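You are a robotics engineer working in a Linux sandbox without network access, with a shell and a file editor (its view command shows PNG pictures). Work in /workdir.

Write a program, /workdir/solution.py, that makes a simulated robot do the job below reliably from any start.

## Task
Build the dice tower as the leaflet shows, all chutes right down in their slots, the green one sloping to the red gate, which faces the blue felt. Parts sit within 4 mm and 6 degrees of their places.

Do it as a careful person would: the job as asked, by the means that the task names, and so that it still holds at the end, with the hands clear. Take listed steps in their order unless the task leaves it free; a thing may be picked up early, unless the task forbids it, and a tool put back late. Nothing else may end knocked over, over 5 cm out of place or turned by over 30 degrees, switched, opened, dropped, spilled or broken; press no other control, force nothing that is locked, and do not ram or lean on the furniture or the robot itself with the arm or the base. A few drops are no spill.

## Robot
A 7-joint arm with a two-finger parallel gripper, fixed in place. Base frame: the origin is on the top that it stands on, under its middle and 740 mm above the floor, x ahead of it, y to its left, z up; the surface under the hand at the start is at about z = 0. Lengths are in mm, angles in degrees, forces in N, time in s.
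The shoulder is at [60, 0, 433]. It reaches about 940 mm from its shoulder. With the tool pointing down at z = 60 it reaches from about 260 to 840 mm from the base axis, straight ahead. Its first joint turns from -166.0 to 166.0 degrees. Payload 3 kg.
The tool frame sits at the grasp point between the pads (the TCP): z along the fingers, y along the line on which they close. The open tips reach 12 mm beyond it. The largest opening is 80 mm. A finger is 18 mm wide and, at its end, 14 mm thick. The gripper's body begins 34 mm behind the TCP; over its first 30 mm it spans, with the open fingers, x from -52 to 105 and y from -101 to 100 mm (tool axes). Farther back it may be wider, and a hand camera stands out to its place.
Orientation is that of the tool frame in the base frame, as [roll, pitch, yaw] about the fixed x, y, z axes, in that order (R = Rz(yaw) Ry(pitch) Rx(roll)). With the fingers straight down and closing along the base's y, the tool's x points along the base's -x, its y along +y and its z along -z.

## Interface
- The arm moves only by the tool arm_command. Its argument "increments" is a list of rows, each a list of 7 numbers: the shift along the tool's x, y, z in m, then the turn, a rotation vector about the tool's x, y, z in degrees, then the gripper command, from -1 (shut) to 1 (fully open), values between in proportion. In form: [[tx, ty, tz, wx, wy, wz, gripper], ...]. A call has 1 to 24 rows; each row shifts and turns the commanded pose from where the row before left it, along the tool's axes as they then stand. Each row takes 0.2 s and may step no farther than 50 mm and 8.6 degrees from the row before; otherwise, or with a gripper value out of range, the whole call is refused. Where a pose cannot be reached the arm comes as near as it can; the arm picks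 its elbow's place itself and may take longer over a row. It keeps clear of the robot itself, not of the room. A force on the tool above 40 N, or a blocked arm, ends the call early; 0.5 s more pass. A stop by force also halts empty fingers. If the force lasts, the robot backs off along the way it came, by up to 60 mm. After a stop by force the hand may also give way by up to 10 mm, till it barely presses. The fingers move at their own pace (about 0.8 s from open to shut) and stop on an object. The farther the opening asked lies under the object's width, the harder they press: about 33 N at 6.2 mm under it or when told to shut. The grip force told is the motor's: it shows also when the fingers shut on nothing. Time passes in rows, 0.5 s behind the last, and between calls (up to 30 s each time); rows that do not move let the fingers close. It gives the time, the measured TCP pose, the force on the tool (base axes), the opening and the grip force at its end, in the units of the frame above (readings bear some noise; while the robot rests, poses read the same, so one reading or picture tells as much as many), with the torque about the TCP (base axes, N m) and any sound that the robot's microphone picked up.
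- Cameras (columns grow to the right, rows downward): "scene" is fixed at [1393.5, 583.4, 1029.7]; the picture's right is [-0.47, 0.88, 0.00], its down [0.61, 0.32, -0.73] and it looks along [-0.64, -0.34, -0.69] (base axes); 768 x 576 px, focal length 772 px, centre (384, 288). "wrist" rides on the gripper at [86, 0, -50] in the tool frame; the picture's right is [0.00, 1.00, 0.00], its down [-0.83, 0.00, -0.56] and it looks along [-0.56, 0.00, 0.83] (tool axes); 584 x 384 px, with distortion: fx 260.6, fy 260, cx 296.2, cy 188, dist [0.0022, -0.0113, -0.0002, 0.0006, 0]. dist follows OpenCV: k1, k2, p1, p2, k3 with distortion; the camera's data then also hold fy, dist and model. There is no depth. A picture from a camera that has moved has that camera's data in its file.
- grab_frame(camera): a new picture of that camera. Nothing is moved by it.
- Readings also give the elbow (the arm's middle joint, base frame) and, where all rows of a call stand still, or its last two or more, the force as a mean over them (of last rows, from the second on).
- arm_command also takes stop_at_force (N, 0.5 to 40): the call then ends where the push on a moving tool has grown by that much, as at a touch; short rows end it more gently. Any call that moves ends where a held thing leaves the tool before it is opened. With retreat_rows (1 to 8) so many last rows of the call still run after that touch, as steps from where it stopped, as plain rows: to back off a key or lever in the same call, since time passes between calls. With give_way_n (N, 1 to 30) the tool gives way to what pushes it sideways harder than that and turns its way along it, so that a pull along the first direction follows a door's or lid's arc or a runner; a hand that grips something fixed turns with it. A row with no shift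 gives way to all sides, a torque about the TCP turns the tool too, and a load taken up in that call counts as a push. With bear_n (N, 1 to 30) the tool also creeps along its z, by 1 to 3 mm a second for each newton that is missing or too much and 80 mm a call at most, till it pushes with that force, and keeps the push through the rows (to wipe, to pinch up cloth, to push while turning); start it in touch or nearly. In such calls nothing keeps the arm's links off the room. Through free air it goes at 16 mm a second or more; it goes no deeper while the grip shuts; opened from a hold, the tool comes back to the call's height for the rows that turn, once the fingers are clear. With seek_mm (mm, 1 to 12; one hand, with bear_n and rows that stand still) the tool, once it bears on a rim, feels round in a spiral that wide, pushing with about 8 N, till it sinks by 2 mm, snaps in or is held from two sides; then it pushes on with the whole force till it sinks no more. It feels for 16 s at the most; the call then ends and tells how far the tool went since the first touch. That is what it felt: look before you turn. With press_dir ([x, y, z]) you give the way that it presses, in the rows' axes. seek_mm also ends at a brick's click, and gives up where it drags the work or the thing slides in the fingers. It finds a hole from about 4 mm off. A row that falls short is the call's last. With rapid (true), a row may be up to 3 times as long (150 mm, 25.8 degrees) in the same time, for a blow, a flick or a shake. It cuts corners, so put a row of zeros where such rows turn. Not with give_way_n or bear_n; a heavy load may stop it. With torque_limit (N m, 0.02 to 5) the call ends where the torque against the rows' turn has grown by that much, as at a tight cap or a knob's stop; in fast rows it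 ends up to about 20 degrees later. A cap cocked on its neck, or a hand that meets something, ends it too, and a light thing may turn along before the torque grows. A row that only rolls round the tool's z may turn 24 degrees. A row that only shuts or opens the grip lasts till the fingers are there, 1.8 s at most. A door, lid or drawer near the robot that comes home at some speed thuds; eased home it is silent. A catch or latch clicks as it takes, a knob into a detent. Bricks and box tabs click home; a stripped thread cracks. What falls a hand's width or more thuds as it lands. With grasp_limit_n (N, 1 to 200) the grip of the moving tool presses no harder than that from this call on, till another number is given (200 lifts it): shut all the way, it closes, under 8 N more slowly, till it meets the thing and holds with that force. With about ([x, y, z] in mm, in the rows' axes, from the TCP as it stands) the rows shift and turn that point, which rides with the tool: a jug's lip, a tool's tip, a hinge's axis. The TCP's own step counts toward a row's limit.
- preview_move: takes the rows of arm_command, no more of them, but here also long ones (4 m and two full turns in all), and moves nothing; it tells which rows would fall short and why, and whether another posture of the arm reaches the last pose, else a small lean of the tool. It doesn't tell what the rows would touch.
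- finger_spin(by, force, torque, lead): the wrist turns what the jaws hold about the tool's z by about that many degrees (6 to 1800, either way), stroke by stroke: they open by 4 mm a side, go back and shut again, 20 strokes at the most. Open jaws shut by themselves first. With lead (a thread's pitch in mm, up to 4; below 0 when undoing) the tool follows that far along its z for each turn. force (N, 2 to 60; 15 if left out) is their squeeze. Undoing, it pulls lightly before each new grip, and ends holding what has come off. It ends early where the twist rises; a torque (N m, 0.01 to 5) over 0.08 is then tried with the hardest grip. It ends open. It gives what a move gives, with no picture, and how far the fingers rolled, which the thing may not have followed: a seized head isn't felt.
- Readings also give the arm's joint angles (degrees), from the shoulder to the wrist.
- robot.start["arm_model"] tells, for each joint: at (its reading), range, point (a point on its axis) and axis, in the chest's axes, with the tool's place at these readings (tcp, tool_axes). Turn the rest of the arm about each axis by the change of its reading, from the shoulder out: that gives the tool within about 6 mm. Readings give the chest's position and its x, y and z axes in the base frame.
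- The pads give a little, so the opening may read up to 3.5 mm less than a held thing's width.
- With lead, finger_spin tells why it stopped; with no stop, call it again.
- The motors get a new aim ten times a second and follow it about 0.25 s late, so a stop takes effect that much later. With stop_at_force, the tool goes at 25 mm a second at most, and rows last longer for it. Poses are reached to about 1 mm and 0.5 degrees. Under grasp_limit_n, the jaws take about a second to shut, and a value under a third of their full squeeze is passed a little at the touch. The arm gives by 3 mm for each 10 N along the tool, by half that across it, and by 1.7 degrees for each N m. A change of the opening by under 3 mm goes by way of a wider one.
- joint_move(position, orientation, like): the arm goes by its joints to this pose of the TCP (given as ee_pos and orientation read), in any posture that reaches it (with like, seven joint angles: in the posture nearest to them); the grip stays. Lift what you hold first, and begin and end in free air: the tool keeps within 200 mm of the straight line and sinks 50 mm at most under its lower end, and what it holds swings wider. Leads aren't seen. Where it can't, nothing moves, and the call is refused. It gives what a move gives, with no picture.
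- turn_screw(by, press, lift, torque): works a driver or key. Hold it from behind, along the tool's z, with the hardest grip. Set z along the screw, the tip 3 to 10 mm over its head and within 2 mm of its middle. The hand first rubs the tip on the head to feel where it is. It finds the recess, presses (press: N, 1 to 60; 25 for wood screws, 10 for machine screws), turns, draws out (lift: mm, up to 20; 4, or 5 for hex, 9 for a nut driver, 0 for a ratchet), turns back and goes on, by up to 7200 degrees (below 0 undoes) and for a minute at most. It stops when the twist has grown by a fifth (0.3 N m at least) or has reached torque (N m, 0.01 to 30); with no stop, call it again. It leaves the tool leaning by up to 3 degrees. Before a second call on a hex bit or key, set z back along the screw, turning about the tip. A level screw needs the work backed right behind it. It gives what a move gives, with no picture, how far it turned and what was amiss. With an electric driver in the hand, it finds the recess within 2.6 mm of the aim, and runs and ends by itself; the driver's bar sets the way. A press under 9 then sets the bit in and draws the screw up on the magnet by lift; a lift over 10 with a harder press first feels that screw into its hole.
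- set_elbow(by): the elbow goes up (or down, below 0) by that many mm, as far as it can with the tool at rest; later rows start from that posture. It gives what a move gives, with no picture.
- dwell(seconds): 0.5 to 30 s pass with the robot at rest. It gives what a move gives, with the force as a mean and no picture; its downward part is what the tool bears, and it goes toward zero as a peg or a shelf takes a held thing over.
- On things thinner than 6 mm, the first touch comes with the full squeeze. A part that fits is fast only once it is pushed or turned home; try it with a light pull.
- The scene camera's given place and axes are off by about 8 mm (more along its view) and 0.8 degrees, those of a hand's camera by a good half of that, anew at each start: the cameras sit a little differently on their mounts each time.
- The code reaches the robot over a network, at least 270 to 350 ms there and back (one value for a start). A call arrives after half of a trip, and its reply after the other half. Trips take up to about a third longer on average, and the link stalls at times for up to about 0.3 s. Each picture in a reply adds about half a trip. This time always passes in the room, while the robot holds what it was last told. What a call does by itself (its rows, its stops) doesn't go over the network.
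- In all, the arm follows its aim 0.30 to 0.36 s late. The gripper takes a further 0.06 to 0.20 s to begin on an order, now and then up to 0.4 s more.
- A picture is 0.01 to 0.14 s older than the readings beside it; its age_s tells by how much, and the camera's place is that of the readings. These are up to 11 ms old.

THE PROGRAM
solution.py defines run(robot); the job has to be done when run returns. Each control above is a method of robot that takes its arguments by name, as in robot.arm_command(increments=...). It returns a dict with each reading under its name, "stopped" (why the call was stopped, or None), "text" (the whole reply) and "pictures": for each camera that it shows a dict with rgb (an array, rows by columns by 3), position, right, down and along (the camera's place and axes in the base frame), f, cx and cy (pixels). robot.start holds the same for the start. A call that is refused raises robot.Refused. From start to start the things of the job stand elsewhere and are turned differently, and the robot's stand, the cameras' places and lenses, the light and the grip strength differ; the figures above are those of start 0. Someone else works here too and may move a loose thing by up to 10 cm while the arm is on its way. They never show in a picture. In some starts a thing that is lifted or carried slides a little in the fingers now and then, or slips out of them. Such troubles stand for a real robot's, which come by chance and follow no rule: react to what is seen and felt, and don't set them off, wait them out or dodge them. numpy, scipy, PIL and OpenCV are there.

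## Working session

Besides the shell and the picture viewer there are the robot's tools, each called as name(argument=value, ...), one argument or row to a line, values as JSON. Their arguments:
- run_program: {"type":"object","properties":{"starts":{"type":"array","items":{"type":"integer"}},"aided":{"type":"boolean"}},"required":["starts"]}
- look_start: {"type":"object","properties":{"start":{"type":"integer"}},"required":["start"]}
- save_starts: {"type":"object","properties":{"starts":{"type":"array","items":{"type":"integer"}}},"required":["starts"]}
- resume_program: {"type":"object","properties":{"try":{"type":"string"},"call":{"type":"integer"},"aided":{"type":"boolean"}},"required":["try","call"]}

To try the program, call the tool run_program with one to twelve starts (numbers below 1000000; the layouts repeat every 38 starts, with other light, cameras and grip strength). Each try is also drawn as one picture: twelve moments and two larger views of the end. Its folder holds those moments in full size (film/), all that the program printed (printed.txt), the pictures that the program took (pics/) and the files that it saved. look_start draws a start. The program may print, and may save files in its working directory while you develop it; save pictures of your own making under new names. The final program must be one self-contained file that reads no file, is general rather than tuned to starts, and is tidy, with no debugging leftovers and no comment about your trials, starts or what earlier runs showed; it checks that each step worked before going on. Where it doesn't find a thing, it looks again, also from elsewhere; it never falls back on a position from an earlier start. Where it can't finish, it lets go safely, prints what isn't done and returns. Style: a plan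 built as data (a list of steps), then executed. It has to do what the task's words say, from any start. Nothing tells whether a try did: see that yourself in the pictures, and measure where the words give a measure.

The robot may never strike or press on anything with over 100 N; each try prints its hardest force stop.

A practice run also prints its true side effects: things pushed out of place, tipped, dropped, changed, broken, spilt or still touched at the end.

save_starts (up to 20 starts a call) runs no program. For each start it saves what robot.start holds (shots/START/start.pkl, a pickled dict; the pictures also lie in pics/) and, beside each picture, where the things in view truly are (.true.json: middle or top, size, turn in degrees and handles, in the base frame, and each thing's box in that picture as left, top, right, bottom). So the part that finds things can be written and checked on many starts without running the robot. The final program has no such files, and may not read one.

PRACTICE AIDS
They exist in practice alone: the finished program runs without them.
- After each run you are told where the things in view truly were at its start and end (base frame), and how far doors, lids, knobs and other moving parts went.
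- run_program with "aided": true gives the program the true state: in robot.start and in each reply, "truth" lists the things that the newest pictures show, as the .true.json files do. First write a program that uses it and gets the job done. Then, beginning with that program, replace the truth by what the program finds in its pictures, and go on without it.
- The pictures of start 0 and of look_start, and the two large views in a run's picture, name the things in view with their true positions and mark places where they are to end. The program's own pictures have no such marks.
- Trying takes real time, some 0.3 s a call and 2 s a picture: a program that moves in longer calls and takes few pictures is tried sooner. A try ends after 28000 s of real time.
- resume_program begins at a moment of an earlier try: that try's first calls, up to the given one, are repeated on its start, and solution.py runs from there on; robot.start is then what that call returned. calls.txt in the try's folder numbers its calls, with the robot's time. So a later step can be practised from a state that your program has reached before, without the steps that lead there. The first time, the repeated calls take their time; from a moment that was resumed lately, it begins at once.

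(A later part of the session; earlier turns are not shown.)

```bash
cd /workdir; ls; wc -l src/*; cat dev.py; cat dev_tail.py
```

```text
ba.py
ba2.py
ba3.py
cal1.py
cal2.py
col.py
cr.py
dev.py
dev_tail.py
drop_tail.py
dset.py
e1.py
e1.txt
e2.py
e2.txt
e3.py
e4.py
e5.py
e6.py
e7.py
e8.py
e9.py
ease.py
ease2.py
ease3.py
ed.py
exp1.py
fallen.pkl
fit0.py
he13.npy
he24.npy
held.pkl
held_set.py
k.py
layouts.pkl
lib0.py
mk.sh
mont.py
pics
reach.py
rep.py
runs
shots
show.py
sim.py
sim_a.txt
sim_b.txt
solution.py
src
src_v1
src_v2
src_v3
src_v4
src_v5
st.py
start0
t1.py
t2.py
t3.py
t4.py
t5.py
t6.py
t7.py
t_slide.py
t_spot.py
tab.py
top.py
top2.py
util.py
v
wf.py
   101 src/a_geom.py
   119 src/b_kin.py
   148 src/c_plan.py
   164 src/d_kit.py
   410 src/e_vision.py
    99 src/f_hand.py
   331 src/g_room.py
   137 src/h_grips.py
   258 src/i_handle.py
   277 src/j_build.py
    45 src/k_plan.py
  2089 total
"""dev.py [last step] [run folder, step to resume]"""
import sys,glob,base64,pickle
src=''.join(open(f).read() for f in sorted(glob.glob('/workdir/src/[a-z]_*.py')))
open('/workdir/k.py','w').write(src+'\ndef trace(*a): pass\n')
last=int(sys.argv[1]) if len(sys.argv)>1 else 99
tail=open('/workdir/dev_tail.py').read()+f'\n_LAST={last}\n'
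if len(sys.argv)>3:
    d=glob.glob(f'/workdir/runs/{sys.argv[2]}*')[0]; raw=open(f'{d}/ck{sys.argv[3]}.pkl','rb').read()
    if len(sys.argv)>4:
        import re
        ck=pickle.loads(raw); x=pickle.load(open(f'{d}/p{int(sys.argv[4]):03d}.pkl','rb'))
        ck['calls']=int(re.search(r'\[(\d+)\] pic %s '%sys.argv[4],open(d+'/trace.txt').read())[1]); ck['pics']=int(sys.argv[4]); ck['aim']=x['pose']; ck['jaws']=-1. if x['opening']<13 else x['opening']/40-1
        for n,(pose,held) in x['things'].items():
            if held: ck['d']['taken_from']=ck['things'][n]['pose']; ck['d']['racked'].discard(n)
            ck['things'][n].update(pose=pose,held=held)
        raw=pickle.dumps(ck)
    tail+=f'_RESUME=pickle.loads(base64.b64decode({base64.b64encode(raw)!r}))\n'
    if int(d.split('/')[-1][:3])<=15 and int(sys.argv[3])>=5: tail+='_OFF=1\n'
    print('resume',d,'call',pickle.loads(raw)['calls'])
else: tail+='_RESUME=None\n'
open('/workdir/solution.py','w').write(src+tail)
compile(src+tail,'s','exec')


# ======== dev wrapper ========
import pickle, base64, os, sys, time as _time, traceback
np.set_printoptions(precision=2, suppress=True, linewidth=250)
_OFF = 0
_S = dict(calls=0, pics=0, fits=0, B=None)
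def _fmt(a):
    if isinstance(a, (float, np.floating)): return f"{a:.2f}"
    if isinstance(a, (list, tuple)): return "[" + " ".join(_fmt(x) for x in a) + "]"
    return str(a)
def trace(*a):
    with open("trace.txt", "a") as f: f.write(f"[{_S['calls']}] " + " ".join(_fmt(x) for x in a) + "\n")
class _Count:
    def __init__(s, r): s._r = r; s.start = r.start; s.Refused = r.Refused
    def __getattr__(s, n):
        f = getattr(s._r, n)
        def g(**k):
            _S['calls'] += 1
            try: r = f(**k)
            except s.Refused as e:
                _S['calls'] -= 1
                trace('REFUSED', n, str(e), np.array(_S.get('q', [0])), np.array(k.get('like', [0]))); raise
            _S['q'] = r.get('joint angles', _S.get('q')); _S['text'] = r.get('text')
            if r.get('stopped'): trace('STOP', n, r['stopped'][:60], r.get('ft_force'), r.get('wrist_torque')); open('stops.txt', 'a').write(r['text'] + '\n\n')
            _S['t'] = r.get('time'); _S['f'] = r.get('ft_force'); _S['tq'] = r.get('wrist_torque')
            if 'truth' in r: _S['truth'] = r['truth']
            if n == 'joint_move': trace('  hop', np.array(r['joint angles']), np.array(r['ee_pos']), r['grip_width'], r['time'])
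            for key in r:
                if 'sound' in key or 'micro' in key or 'heard' in key: trace('SOUND', key, r[key])
            return r
        return g
_pic0 = Room.picture
def _pic(self, camera="wrist", data=None):
    d = data or self.hand.robot.grab_frame(camera=camera)["pictures"][camera]
    p = _pic0(self, camera, d); p.n = _S['pics'] = _S['pics'] + 1
    trace('pic', p.n, camera)
    T = _S.get('truth')
    if T is not None:
        T = T['things'] if isinstance(T, dict) else T
        for t in self.things.values():
            if t.held and T:
                est = apply(t.seen_at(p), t.shape.middle)
                b = min(T, key=lambda e: np.linalg.norm(np.array(e['centre']) - est))
                trace('  TRUTH held', b['name'], 'err(tool)', (np.array(b['centre']) - est) @ self.hand.pose[:3, :3], 'tilt', b['tilt'], 'est', np.degrees(np.arccos(t.seen_at(p)[2, 2])), 'yaw', b['yaw'], 'est', heading(t.seen_at(p)[:3, 0]))
    pickle.dump(dict(data={k: v for k, v in d.items() if k != 'rgb'}, png=cv2.imencode('.png', np.asarray(d['rgb']))[1], camera=camera, q=self.hand.q, opening=self.hand.opening, corr=self.correction[camera].copy(), white=p.white,
                     things={n: (t.pose, t.held) for n, t in self.things.items()}, pose=self.hand.pose, truth=T), open(f"p{p.n:03d}.pkl", "wb"))
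    return p
Room.picture = _pic
_fit0 = fit
def fit(pictures, thing, others, doubt, pivot=(0, 0, 0), **k):
    before = thing.pose
    r = _fit0(pictures, thing, others, doubt, pivot, **k)
    _S['fits'] += 1
    trace('  fit', _S['fits'], thing.name, 'held' if thing.held else '', 'pics', [getattr(p, 'n', 0) for p in pictures], f"q {r.quality:.2f} n {r.count}", r.moved, r.spread)
    with open("fits.pkl", "ab") as f:
        pickle.dump(dict(id=_S['fits'], name=thing.name, held=thing.held, before=before, after=thing.pose, pics=[getattr(p, 'n', 0) for p in pictures], corr=pictures[0].correction.copy(), doubt=doubt, pivot=pivot, others=[(o.name, o.pose, o.held) for o in others if o is not thing]), f)
    return r
def _state(B):
    d = {k: v for k, v in B.__dict__.items() if k not in ('hand', 'things', 'scene_pictures')}
    return dict(d=d, things={n: {k: v for k, v in t.__dict__.items() if k != 'shape'} for n, t in B.things.items()}, aim=B.hand.aim, jaws=B.hand.jaws, calls=_S['calls'], pics=_S['pics'], fits=_S['fits'])
def _wrap(i, step):
    def action(B, *a):
        if _RESUME is not None and i < _RESUME['step'] + _OFF: return
        if _RESUME is not None and not _S.get('loaded'):
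            _S['loaded'] = True
            B.__dict__.update(_RESUME['d'])
            for n, v in _RESUME['things'].items(): B.things[n].__dict__.update(v)
            B.hand.aim, B.hand.jaws = _RESUME['aim'], _RESUME['jaws']
            _S.update(calls=_RESUME['calls'], pics=_RESUME['pics'], fits=_RESUME['fits'])
        if i > _LAST: return
        if not os.path.exists(f"ck{i}.pkl"):
            B.hand.rest()
            pickle.dump(dict(_state(B), step=i), open(f"ck{i}.pkl", "wb"))
        trace('==== step', i, step.title, 't', _S.get('t'), 'cpu', _time.process_time())
        try: return step.action(B, *a)
        except Exception as e:
            trace('TROUBLE', repr(e) if isinstance(e, Trouble) else traceback.format_exc()); open('stops.txt', 'a').write(str(_S.get('text')) + '\n\n'); raise
    return step._replace(action=action)
PLAN = [_wrap(i, s) for i, s in enumerate(PLAN)]
_run0 = run
_rec0 = Builder.recover
def _rec(self, afresh):
    trace('NOTE recover', afresh)
    try: _rec0(self, afresh)
    except Trouble as e: trace('TROUBLE in recover', repr(e)); raise
Builder.recover = _rec
def run(robot):
    _run0(_Count(robot))
```

```bash
cd /workdir; cat src/a_*.py src/b_*.py src/c_*.py
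```

```text
"""Builds the dice tower: side walls, three chutes, end walls, crown.

Lengths are in mm, angles in degrees, forces in N. Poses are 4 x 4 matrices in the base frame.
"""
import contextlib
import copy
import itertools
from collections import namedtuple

import cv2
import numpy as np
from scipy.optimize import least_squares
from scipy.sparse.csgraph import dijkstra
from scipy.spatial.transform import Rotation

# ------------------------------------------------------------------------------------ poses

X, Y, Z = np.eye(3)


def shift(x=0.0, y=0.0, z=0.0):
    pose = np.eye(4)
    pose[:3, 3] = x, y, z
    return pose


def spin(axis, angle):
    """Rotation matrices about a coordinate axis (0, 1 or 2), for any array of angles."""
    angle = np.radians(angle)
    out = np.zeros(np.shape(angle) + (3, 3))
    i, j = (axis + 1) % 3, (axis + 2) % 3
    out[..., axis, axis] = 1
    out[..., i, i] = out[..., j, j] = np.cos(angle)
    out[..., j, i] = np.sin(angle)
    out[..., i, j] = -np.sin(angle)
    return out


def frame(rotation, position=(0, 0, 0)):
    """The pose of a rotation and a position; either may be many."""
    pose = np.zeros(np.broadcast_shapes(np.shape(rotation)[:-2], np.shape(position)[:-1]) + (4, 4))
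    pose[..., :3, :3], pose[..., :3, 3], pose[..., 3, 3] = rotation, position, 1
    return pose


def rx(angle):
    return frame(spin(0, angle))


def ry(angle):
    return frame(spin(1, angle))


def rz(angle):
    return frame(spin(2, angle))


def inv(pose):
    return frame(pose[:3, :3].T, -pose[:3, :3].T @ pose[:3, 3])


def apply(pose, points):
    return np.asarray(points, float) @ pose[:3, :3].T + pose[:3, 3]


def twist(vector):
    """The pose of a shift (first three numbers) and a rotation vector (last three)."""
    return frame(Rotation.from_rotvec(vector[..., 3:], degrees=True).as_matrix(), vector[..., :3])


def untwist(pose):
    return np.r_[pose[:3, 3], Rotation.from_matrix(pose[:3, :3]).as_rotvec(degrees=True)]


def gap(a, b):
    """Distance and angle between two poses."""
    d = untwist(inv(a) @ b)
    return np.linalg.norm(d[:3]), np.linalg.norm(d[3:])


def between(a, b, share):
    return a @ twist(untwist(inv(a) @ b) * share)


def heading(vector):
    return np.degrees(np.arctan2(vector[1], vector[0]))


def level(pose, height=0.0):
    """The nearest pose that stands upright at a height."""
    return shift(*pose[:2, 3], height) @ rz(heading(pose[:3, 0]))


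def wrap(angle):
    return (angle + 180) % 360 - 180


def unit(vector):
    return vector / np.maximum(np.linalg.norm(vector, axis=-1, keepdims=True), 1e-9)


# ---------------------------------------------------------------------------------- the arm

SHOULDER = np.array([60.0, 0.0, 433.0])
UPPER_ARM = np.array([82.5, 0.0, 316.0])
FOREARM = np.array([-82.5, 0.0, 384.0])
WRIST_TO_TCP = np.array([-88.0, 0.0, 207.0])
JOINT_AXES = (2, 1, 2, 1, 2, 1, 2)
LOW = np.array([-164.0, -99, -164, 27, -164, -33, -209])
HIGH = np.array([164.0, 99, 164, 174, 164, 179, 119])

Links = namedtuple("Links", "shoulder upper elbow fore wrist tool")

# Balls (x, y, z, radius) that cover the links, each in the frame of its link.
BALLS = Links(*(np.array(balls, float) for balls in (
    [[0, 70, 0, 65], [0, -70, 0, 65]],
    [[0, 0, 130, 66], [10, 0, 210, 66], [82, 55, 316, 62], [82, -55, 316, 62]],
    [[-60, 0, 70, 64], [-82, 0, 140, 60]],
    [[0, 40, -170, 50], [0, 78, -90, 42], [0, 75, 0, 54], [0, 0, 0, 56]],
    [[-88, 0, 35, 48], [-88, 0, -5, 50], [-88, 0, -45, 48], [-44, 0, 0, 50]],
    [[0, y, z, r] for y in range(-84, 85, 21) for z, r in ((-53, 19), (-75, 22), (-98, 24))]
    + [[-41, y, z, 13] for y in (-7, 7) for z in (-57, -77)]
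    + [[92, 0, -66, 20], [65, 0, -85, 10], [42, 0, -93, 10], [0, 0, -137, 47],
       [-18, -68, -137, 26], [18, -68, -137, 26], [0, 75, -127, 14]])))


def chain(q):
    """Rotation and origin of each link for joint angles (n, 7)."""
    turns = [spin(axis, q[:, i]) for i, axis in enumerate(JOINT_AXES)]
    upper = turns[0] @ turns[1] @ turns[2]
    fore = upper @ turns[3]
    wrist = fore @ turns[4] @ turns[5]
    shoulder_at = np.tile(SHOULDER, (len(q), 1))
    elbow_at = shoulder_at + upper @ UPPER_ARM
    wrist_at = elbow_at + fore @ FOREARM
    return Links((turns[0], shoulder_at), (upper, shoulder_at), (fore, elbow_at), (fore @ turns[4], wrist_at),
                 (wrist, wrist_at), (wrist @ turns[6], wrist_at + wrist @ WRIST_TO_TCP))


def tool_pose(q):
    rotation, position = chain(np.array([q], float)).tool
    return frame(rotation[0], position[0])


def postures(pose, step=4.0):
    """Joint angles (n, 7) that reach a tool pose, sampled along the last joint."""
    q7 = np.arange(LOW[6], HIGH[6], step)
    wrist = pose[:3, :3] @ spin(2, -q7)
    back = np.einsum("nji,nj->ni", wrist, SHOULDER - pose[:3, 3] + wrist @ WRIST_TO_TCP)
    a, b = np.linalg.norm(UPPER_ARM), np.linalg.norm(FOREARM)
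    cosine = ((back ** 2).sum(1) - a * a - b * b) / (2 * a * b)
    bend = np.degrees(np.arctan2(UPPER_ARM[0], UPPER_ARM[2]) - np.arctan2(FOREARM[0], FOREARM[2]))
    q4 = bend + np.degrees(np.arccos(np.clip(cosine, -1, 1)))
    u = -FOREARM - spin(1, -q4) @ UPPER_ARM
    sine = -back[:, 1] / u[:, 0]
    keep = (np.abs(cosine) < 1) & (np.abs(sine) < 1)
    q7, q4, wrist, back, u, sine = (v[keep] for v in (q7, q4, wrist, back, u, sine))
    found = []
    for q5 in (np.degrees(np.arcsin(sine)), wrap(180 - np.degrees(np.arcsin(sine)))):
        q6 = np.degrees(np.arctan2(u[:, 0] * np.cos(np.radians(q5)), u[:, 2]) - np.arctan2(back[:, 0], back[:, 2]))
        q6 = wrap(q6 - 73) + 73
        upper = wrist @ spin(1, -q6) @ spin(2, -q5) @ spin(1, -q4)
        q1 = np.degrees(np.arctan2(upper[:, 1, 2], upper[:, 0, 2]))
        q2 = np.degrees(np.arccos(np.clip(upper[:, 2, 2], -1, 1)))
        q3 = np.degrees(np.arctan2(upper[:, 2, 1], -upper[:, 2, 0]))
        found.append(np.stack([q1, q2, q3, q4, q5, q6, q7], 1))
        found.append(np.stack([wrap(q1 + 180), -q2, wrap(q3 + 180), q4, q5, q6, q7], 1))
    found = np.concatenate(found)
    return found[joint_room(found) > 0]


def joint_room(q):
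    return np.minimum(q - LOW, HIGH - q).min(-1)


def track(q, pose, rounds=6):
    """Moves postures (n, 7) to a nearby tool pose by the least joint motion; also tells which arrive."""
    q = np.array(q, float)
    for _ in range(rounds):
        rotation, at = np.broadcast_to(np.eye(3), (len(q), 3, 3)), np.broadcast_to(SHOULDER, (len(q), 3))
        axes, points = [], []
        for i, axis in enumerate(JOINT_AXES):
            axes.append(rotation[:, :, axis])
            points.append(at)
            rotation = rotation @ spin(axis, q[:, i])
            at = at + rotation @ {2: UPPER_ARM, 3: FOREARM, 5: WRIST_TO_TCP}.get(i, np.zeros(3))
        axes, points = np.stack(axes, 2), np.stack(points, 2)
        jacobian = np.concatenate([np.cross(axes, at[:, :, None] - points, axis=1) / 300, axes], 1)
        miss = np.concatenate([(pose[:3, 3] - at) / 300,
                               Rotation.from_matrix(pose[:3, :3] @ rotation.transpose(0, 2, 1)).as_rotvec()], 1)
        if np.abs(miss).max() < 1e-3:
            break
        gain = np.linalg.solve(jacobian @ jacobian.transpose(0, 2, 1) + 1e-4 * np.eye(6), miss[..., None])
        q += np.clip(np.degrees((jacobian.transpose(0, 2, 1) @ gain)[..., 0]), -20, 20)
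    return q, np.abs(miss).max(1) < 4e-3


def place_balls(link, balls):
    """Balls (k, 4) of a link at each of its places: (n, k, 4)."""
    rotation, at = link
    centres = np.einsum("nij,kj->nki", rotation, balls[:, :3]) + at[:, None]
    return np.dstack([centres, np.broadcast_to(balls[:, 3], centres.shape[:2])])


def ball_clearance(first, second):
    """Least distance between two sets of balls (n, k, 4)."""
    apart = np.linalg.norm(first[:, :, None, :3] - second[:, None, :, :3], axis=3)
    return (apart - first[:, :, None, 3] - second[:, None, :, 3]).min((1, 2))


def box_clearance(balls, boxes):
    """Least distance of balls (n, k, 4) from boxes, each a pose and half sizes."""
    least = np.full(len(balls), 500.0)
    for pose, half in boxes:
        beyond = np.abs((balls[..., :3] - pose[:3, 3]) @ pose[:3, :3]) - half
        distance = np.linalg.norm(np.maximum(beyond, 0), axis=2) + np.minimum(beyond.max(2), 0)
        least = np.minimum(least, (distance - balls[..., 3]).min(1))
    return least


# ------------------------------------------------------------------------- motion planning

TABLE = (shift(0, 0, -500), np.array([3000.0, 3000, 500]))
STAND = [(shift(-30, 50, 50), np.array([175.0, 175, 50])), (shift(-160, 175, 800), np.array([45.0, 45, 800]))]
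COLUMN = (shift(45, 0, 250), np.array([85.0, 75, 250]))
NO_LOAD = np.zeros((0, 4))


def finger_balls(opening):
    """Balls that cover the fingers; the first two are their tips."""
    return np.array([[0, side * (opening / 2 + out), z, radius]
                     for out, z, radius in ((7, 2, 10), (14, -14, 11), (18, -28, 11)) for side in (-1, 1)], float)


def hand_clearance(tool, boxes, load):
    """Least room between the surroundings and the hand with its load, for tool rotations and positions."""
    return box_clearance(place_balls(tool, np.r_[BALLS.tool, load]), boxes + [TABLE, COLUMN] + STAND)


def arm_clearance(links, boxes, load):
    """Least room between the arm's links and the surroundings, each other, the hand and its load."""
    shoulder, upper, elbow, fore, wrist = map(place_balls, links[:-1], BALLS)
    arm = np.hstack([upper, elbow, fore])
    return np.min([box_clearance(arm, boxes + [TABLE] + STAND), box_clearance(wrist, boxes + [TABLE, COLUMN] + STAND),
                   ball_clearance(place_balls(links.tool, np.r_[BALLS.tool, load]), arm[:, :-2]) + 15,
                   ball_clearance(fore, shoulder), links.elbow[1][:, 2] - 330], 0)


def clearance(q, boxes, load):
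    links = chain(q)
    return np.minimum(arm_clearance(links, boxes, load), hand_clearance(links.tool, boxes, load))


def room_at(poses, boxes, load):
    poses = np.array(poses)
    return hand_clearance((poses[:, :3, :3], poses[:, :3, 3]), boxes, load).min()


def subdivide(path, mm, degrees):
    """The poses along a path at steps no larger than those given, without the first."""
    out = []
    for a, b in zip(path, path[1:]):
        distance, angle = gap(a, b)
        count = max(1, int(np.ceil(max(distance / mm, angle / degrees))))
        out += [between(a, b, (i + 1) / count) for i in range(count)]
    return out


def rate(q, path, boxes, load):
    """How comfortably postures (n, 7) at a path's start get along it: 1 is easy, below 0 is not at all."""
    poses = [path[0]] + subdivide(path, 35, 10)
    ease = np.full(len(q), min(1.0, room_at(poses, boxes, load) / 6))
    for pose in poses:
        live = ease > 0
        if not live.any():
            break
        q = q.copy()
        moved, arrived = track(q[live], pose)
        arrived &= np.abs(moved - q[live]).max(1) < 30
        q[live] = moved
        here = np.minimum((joint_room(moved) - 1) / 18, (arm_clearance(chain(moved), boxes, load) - 10) / 20)
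        ease[live] = np.minimum(ease[live], np.where(arrived, here, -1))
    return ease


def worth(ease):
    """Ease counts for much where it is scarce, and for little where there is enough."""
    return np.minimum(ease, 0.5) + 0.15 * ease


def usable_postures(path, boxes, load, step=4.0):
    """The postures in which a path can be begun, with the ease of each and a cost for how twisted it is."""
    q = postures(path[0], step)
    q = q[np.abs(q[:, 4]) < 125]
    ease = rate(q, path, boxes, load)
    q, ease = q[ease > 0], ease[ease > 0]
    return q, ease, (q[:, 2] ** 2 + q[:, 4] ** 2) / 300 ** 2


def best_posture(paths, boxes, near, load, step=4.0):
    """Of some paths, the handiest one from a given posture: its worth, its index and the posture to begin it in."""
    options = [(-np.inf, None, None)]
    for index, path in enumerate(paths):
        q, ease, strain = usable_postures(path, boxes, load, step)
        options += zip(worth(ease) - strain - np.linalg.norm(q - near, axis=1) / 900, itertools.repeat(index), q)
    return max(options, key=lambda option: option[0])


def stopovers(start, goal, count):
    """Postures that may serve on the way between two others: above either, and scattered in between."""
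    rng = np.random.default_rng(count)
    ends = []
    for q in (start, goal):
        pose = tool_pose(q)
        inward = unit((SHOULDER - pose[:3, 3]) * [1, 1, 0]) * np.clip((np.hypot(*pose[:2, 3]) - 500) / 300, -0.5, 1)
        lifted = [q]
        for height in (40, 90, 150, 220):
            moved, arrived = track([lifted[-1]], shift(*height * (Z + inward)) @ pose)
            lifted.append(moved[0] if arrived[0] else lifted[-1])
        ends.append(np.array(lifted[1:]))
    a, b = (end[rng.integers(0, 4, count)] for end in ends)
    scattered = a + (b - a) * rng.uniform(0, 1, (count, 1)) + rng.normal(0, 1, (count, 7)) * np.linspace(
        0, count / 4, count)[:, None]
    return np.concatenate([*ends, scattered])


def route(start, goal, boxes, load, margin):
    """Postures that lead from one posture to another by straight joint paths, or None; the tool's way is kept short."""
    for count in (0, 60, 160):
        nodes = stopovers(start, goal, count) if count else np.zeros((0, 7))
        nodes = np.r_[[start, goal], nodes[joint_room(nodes) > 3]]
        room = clearance(nodes, boxes, load)
        keep = (room > np.minimum(margin, room[:2].min() + 5)) | (np.arange(len(nodes)) < 2)
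        nodes, allowed = nodes[keep], np.minimum(margin, room[keep] - 3)
        at = chain(nodes).tool[1]
        midway = chain(((nodes[:, None] + nodes) / 2).reshape(-1, 7)).tool[1].reshape(len(nodes), -1, 3)
        length = np.linalg.norm(midway - at, axis=2)
        cost = 0.5 + np.linalg.norm(nodes[:, None] - nodes, axis=2) / 150 + (length + length.T) / 200
        share, checked = np.linspace(0, 1, 40), set()
        for _ in range(400):
            total, before = dijkstra(cost, indices=1, return_predecessors=True)
            if np.isinf(total[0]):
                break
            way = [0]
            while way[-1] != 1:
                way.append(before[way[-1]])
            for i, j in set(zip(way, way[1:])) - checked:
                need = np.minimum(margin, np.minimum(allowed[i] + 100 * share, allowed[j] + 100 * share[::-1]))
                if (clearance(nodes[i] + (nodes[j] - nodes[i]) * share[:, None], boxes, load) < need).any():
                    cost[i, j] = cost[j, i] = np.inf
                    break
                checked.add((i, j))
            else:
                return list(nodes[way[1:]])
    return None


def short_legs(start, goal):
    """Splits a straight joint path till the tool stays close to a straight line on each piece."""
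    share = np.linspace(0, 1, 15)[:, None]
    at = chain(start + (goal - start) * share).tool[1]
    bow = np.linalg.norm(at - at[0] - (at[-1] - at[0]) * share, axis=1).max()
    if bow < 130 and at[:, 2].min() > min(at[0, 2], at[-1, 2]) - 25:
        return [goal]
    middle = (start + goal) / 2
    return short_legs(start, middle) + short_legs(middle, goal)
```

```bash
cd /workdir; cat src/d_*.py src/f_*.py
```

```text
# ---------------------------------------------------------------------------------- the kit


def encloses(rings, points):
    """Which points (n, 2) lie within the first of some polygons and in none of the others."""
    a, b = np.concatenate(rings), np.concatenate([np.roll(ring, -1, 0) for ring in rings])
    u, v = points[:, :1], points[:, 1:]
    slope = (b[:, 0] - a[:, 0]) / np.where(a[:, 1] == b[:, 1], 1, b[:, 1] - a[:, 1])
    return (((a[:, 1] > v) != (b[:, 1] > v)) & (u < a[:, 0] + (v - a[:, 1]) * slope)).sum(1) % 2 == 1


class Shape:
    """A solid made of prisms: its faces, which hide things, and points along its edges."""

    def __init__(self, *prisms, step=3.0):
        self.prisms, self.faces, samples = prisms, [], []
        for rings, pose, low, high, drawn in prisms:
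            rings = [np.array(ring, float) for ring in rings]
            axis = pose[:3, 2]

            def lift(ring, height):
                return apply(pose, np.c_[ring, np.full(len(ring), height)])

            self.faces += [([lift(r, low) for r in rings], -axis), ([lift(r, high) for r in rings], axis)]
            for index, ring in enumerate(rings):
                along = np.roll(ring, -1, 0) - ring
                area = (ring[:, 0] * along[:, 1] - ring[:, 1] * along[:, 0]).sum()
                sense = np.sign(area) * (1 if index == 0 else -1)
                out = unit(np.c_[along[:, 1], -along[:, 0], np.zeros(len(ring))]) @ pose[:3, :3].T * sense
                bottom, top = lift(ring, low), lift(ring, high)
                for i in range(len(ring)):
                    j = (i + 1) % len(ring)
                    self.faces.append(([np.array([bottom[i], bottom[j], top[j], top[i]])], out[i]))
                    convex = np.cross(out[i], out[j]) @ axis * sense * np.linalg.det(pose[:3, :3]) > 0.5
                    for kind, a, b, other in (("low", bottom[i], bottom[j], -axis), ("high", top[i], top[j], axis),
                                              ("rib" if convex else "fold", bottom[j], top[j], out[j])):
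                        length = np.linalg.norm(b - a)
                        if kind in drawn and length > 3:
                            count = max(2, round((length - 1.5) / step))
                            samples += [(a + unit(b - a) * (0.75 + (k + 0.5) * (length - 1.5) / count), unit(b - a),
                                         out[i], other) for k in range(count)]
        self.points, self.tangents, self.first_normal, self.second_normal = \
            np.array(samples, float).reshape(-1, 4, 3).transpose(1, 0, 2)
        corners = np.concatenate([rings[0] for rings, _ in self.faces])
        self.middle, self.half = (corners.max(0) + corners.min(0)) / 2, np.ptp(corners, axis=0) / 2

    def hides(self, eye, points):
        """Which points the solid hides from an eye, all in the solid's frame."""
        rays = points - eye
        reach = np.linalg.norm(rays, axis=1)
        along = np.clip(((self.middle - eye) * rays).sum(1) / reach ** 2, 0, 1)
        near = np.flatnonzero(np.linalg.norm(eye + rays * along[:, None] - self.middle, axis=1)
                              < np.linalg.norm(self.half))
        hidden = np.zeros(len(points), bool)
        for rings, normal in self.faces if len(near) else ():
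            height = (eye - rings[0][0]) @ normal
            if height <= 0:
                continue
            depth = (rings[0][0] - points[near]) @ normal
            behind = near[depth > 0.05]
            if not len(behind):
                continue
            hits = eye + rays[behind] * (height / (height + depth[depth > 0.05]))[:, None]
            plane = np.delete(np.arange(3), np.abs(normal).argmax())
            hidden[behind] |= encloses([ring[:, plane] for ring in rings], hits[:, plane])
        return hidden

    def contains(self, points):
        inside = np.zeros(len(points), bool)
        near = np.flatnonzero((np.abs(points - self.middle) <= self.half).all(1))
        for rings, pose, low, high, _ in self.prisms if len(near) else ():
            local = apply(inv(pose), points[near])
            inside[near] |= (local[:, 2] >= low) & (local[:, 2] <= high) & encloses(rings, local[:, :2])
        return inside


def oblong(x0, x1, y0, y1):
    return [(x0, y0), (x1, y0), (x1, y1), (x0, y1)]


def slab(outline, low, high, *holes, drawn=("high",)):
    return [outline, *holes], np.eye(4), low, high, drawn


def inset(ring, depth):
    ring = np.array(ring, float)
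    after = unit(np.roll(ring, -1, 0) - ring)
    before = np.roll(after, 1, 0)
    sense = np.sign((ring[:, 0] * np.roll(ring[:, 1], -1) - ring[:, 1] * np.roll(ring[:, 0], -1)).sum())
    return ring + depth * sense * (before + after)[:, ::-1] * [-1, 1] / (1 + (before * after).sum(1))[:, None]


def plate(outline, *holes):
    """An upright plate, x along its width and z up from its foot; rounded edges make it look a little smaller."""
    return [inset(outline, 0.45), *holes], rx(90), -2.35, 2.35, ("low", "high", "rib")


def tee(width, foot_width, foot, height):
    w, f = width / 2, foot_width / 2
    return [(-w, height), (-w, foot), (-f, foot), (-f, 0), (f, 0), (f, foot), (w, foot), (w, height)]


WALL_HEIGHT, TAB, SKIRT = 174.0, 20.0, 10.0
WALL_OFFSET = 30.8                         # from the tower's axis to the middle of each wall
TOWER = shift(-55, 0, 8)                   # foot of the tower in the base's frame; x points to the felt
FELT = oblong(-10.2, 99.1, -44.1, 44.1)
SLOT_WIDTH = 5.7
# The sloping slots of a side wall: x and z of the blind end, and the side that they open to.
SLOTS = {"low": (-0.6, 50.0, -1), "middle": (6.1, 101.9, 1), "top": (-6.1, 143.0, -1)}


def slot_frame(name):
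    """The blind end of a slot in its wall's frame: z up the slot, x across the wall's thickness."""
    x, z, side = SLOTS[name]
    return shift(x, 0, z) @ ry(45 * side) @ rz(90)


def slot_outline(name):
    """Corners of a slot from its lower lip to the top of its lead-in."""
    x, z, side = SLOTS[name]
    half, run = SLOT_WIDTH / 2 * np.sqrt(0.5), 28 - side * x
    return [(28 * side, z + run - 2 * half), (x + side * half, z - half), (x - side * half, z + half),
            (22 * side, z + run - 6 + 2 * half), (28 * side, z + run + 2 * half + 2)]


def side_wall_outline():
    corners = tee(56, 40, TAB, WALL_HEIGHT)
    return (corners[:1] + slot_outline("top")[::-1] + slot_outline("low")[::-1] + corners[1:7]
            + slot_outline("middle") + corners[7:])


def base_shape():
    cx, w = TOWER[0, 3], 3.15
    slots = [oblong(cx - 20.5, cx + 20.5, s * WALL_OFFSET - w, s * WALL_OFFSET + w) for s in (-1, 1)]
    slots += [oblong(cx + s * WALL_OFFSET - w, cx + s * WALL_OFFSET + w, -25.5, 25.5) for s in (-1, 1)]
    return Shape(slab(oblong(-104.7, 104.7, -49.7, 49.7), 0, 27.5, FELT, *slots), slab(FELT, 0, 10, drawn=()), step=4)


def crown_shape():
    spans = ((-38.7, -27.6), (-12.8, 12.8), (27.6, 38.7))
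    outline = oblong(-38.7, 38.7, -38.7, 38.7)
    merlons = [slab(oblong(*sx, *sy), 20, 29.8, drawn=("high", "rib"))
               for sx, sy in itertools.product(spans, spans) if not sx == sy == spans[1]]
    return Shape(slab(outline, SKIRT, 19.8, oblong(-27.6, 27.6, -27.6, 27.6), drawn=("low", "rib")),
                 slab(outline, 0, SKIRT, oblong(-34, 34, -34, 34), drawn=("low", "rib")), *merlons, step=4)


GATE = [(-17, 20.5), (17, 20.5)] + [(17 * np.cos(a), 46 + 17 * np.sin(a)) for a in np.linspace(0, np.pi, 9)]
SIDE_WALL = Shape(plate(side_wall_outline()))
RED_WALL = Shape(plate(tee(66, 50, TAB, WALL_HEIGHT), GATE))
BLUE_WALL = Shape(plate(tee(66, 50, TAB, WALL_HEIGHT)))
LONG_CHUTE = Shape(plate(tee(74, 55, 34, 68)), step=2)
SHORT_CHUTE = Shape(plate(tee(74, 55, 14, 41)), step=2)
BASE = base_shape()
CROWN = crown_shape()
TRAY_FLOOR = 8.4
TRAY = (slab(oblong(-125, 125, -130, 130), 0, 12, oblong(-120, 120, -125, 125)),
        slab(oblong(-120, 120, -125, 125), 0, TRAY_FLOOR, drawn=()))
CHUTE_TRAY = Shape(*TRAY, slab(oblong(19, 91, -78, 88), 8, 18), slab(oblong(-87, -23, -78, 18), 8, 26), step=8)
WALL_TRAY = Shape(*TRAY, slab(oblong(-92, -18, -78, 18), 8, 26), step=8)
BOARD = shift(0, -96, 0) @ rx(-27)          # the leaflet's sheet in the leaflet's frame
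LEAFLET = Shape(([oblong(-210, 210, 0, 297)], BOARD @ rx(90), -3, 0, ("high",)), step=12)


# --------------------------------------------------------------------------- robot controls


class Trouble(Exception):
    """A step did not work out."""


class Refusal(Trouble):
    """The robot would not carry out an order."""


class OutOfReach(Trouble):
    """There is no posture for what was asked."""


class Hand:
    """The robot's controls in terms of tool poses; keeps the commanded pose and the last readings."""

    def __init__(self, robot):
        self.robot = robot
        self.jaws = 1.0
        self.note(robot.start)
        self.aim = self.pose

    def note(self, reply):
        self.pose = frame(Rotation.from_euler("xyz", reply["orientation"], degrees=True).as_matrix(), reply["ee_pos"])
        self.q = np.array(reply["joint angles"], float)
        self.opening = reply["grip_width"]
        self.stopped = reply.get("stopped")
        if self.stopped:
            self.aim = self.pose
        return self.stopped

    def order(self, control, **arguments):
        try:
            return getattr(self.robot, control)(**arguments)
        except self.robot.Refused as refusal:
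            raise Refusal(f"{control} was refused ({refusal})")

    def follow(self, poses, **options):
        for first in range(0, len(poses), 24):
            batch = [self.aim] + poses[first:first + 24]
            steps = [untwist(inv(a) @ b) for a, b in zip(batch, batch[1:])]
            rows = [[*(step[:3] / 1000).tolist(), *step[3:].tolist(), self.jaws] for step in steps]
            reply = self.order("arm_command", increments=rows, **options)
            self.aim = batch[-1]
            if self.note(reply):
                if "row's line" in self.stopped:
                    self.aim = min(subdivide(batch, 0.2, 1)[::-1], key=lambda pose: gap(pose, self.pose)[0])
                break
        return self.stopped

    def move(self, *path, mm=20.0, degrees=6.0):
        """Follows straight lines through poses in free air, and comes to rest."""
        if self.follow(subdivide([self.aim, *path], mm, degrees) + [path[-1]]):
            raise Trouble(f"the arm was stopped ({self.stopped})")
        if gap(self.pose, self.aim)[0] > 6:
            self.aim = self.pose
            raise Trouble("the arm fell short")

    def feel(self, *path, force, mm=1.2):
        """Follows straight lines slowly till the tool touches something; tells whether it did."""
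        stopped = self.follow(subdivide([self.aim, *path], mm, 1.5) + [path[-1]], stop_at_force=force)
        if stopped and "force" not in stopped:
            raise Trouble(f"the arm was stopped ({stopped})")
        return bool(stopped)

    def settle(self, within=0.5):
        """Takes out what the joints' friction leaves of the tool's error."""
        goal = self.aim
        for _ in range(2):
            error = (goal - self.pose)[:3, 3]
            if np.linalg.norm(error) > within:
                self.move(shift(*0.8 * error) @ self.aim)

    def rest(self, seconds=0.5):
        self.note(self.order("dwell", seconds=seconds))

    def set_jaws(self, opening):
        self.jaws = float(np.clip(opening / 40 - 1, -1, 1))
        self.follow([self.aim] * 4)

    def hop(self, q):
        """Goes straight by the joints to a posture; a leg that the robot refuses is gone by rows instead."""
        for leg in short_legs(self.q, q):
            pose = tool_pose(leg)
            angles = Rotation.from_matrix(pose[:3, :3]).as_euler("xyz", degrees=True)
            try:
                reply = self.order("joint_move", position=pose[:3, 3].tolist(), orientation=angles.tolist(),
                                   like=leg.tolist())
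            except Refusal:
                trace("NOTE hop by rows")
                self.move(*(tool_pose(self.q + (leg - self.q) * share) for share in np.linspace(0.1, 1, 10)))
                continue
            self.aim = pose
            if self.note(reply):
                raise Trouble(f"the arm was stopped ({self.stopped})")
```

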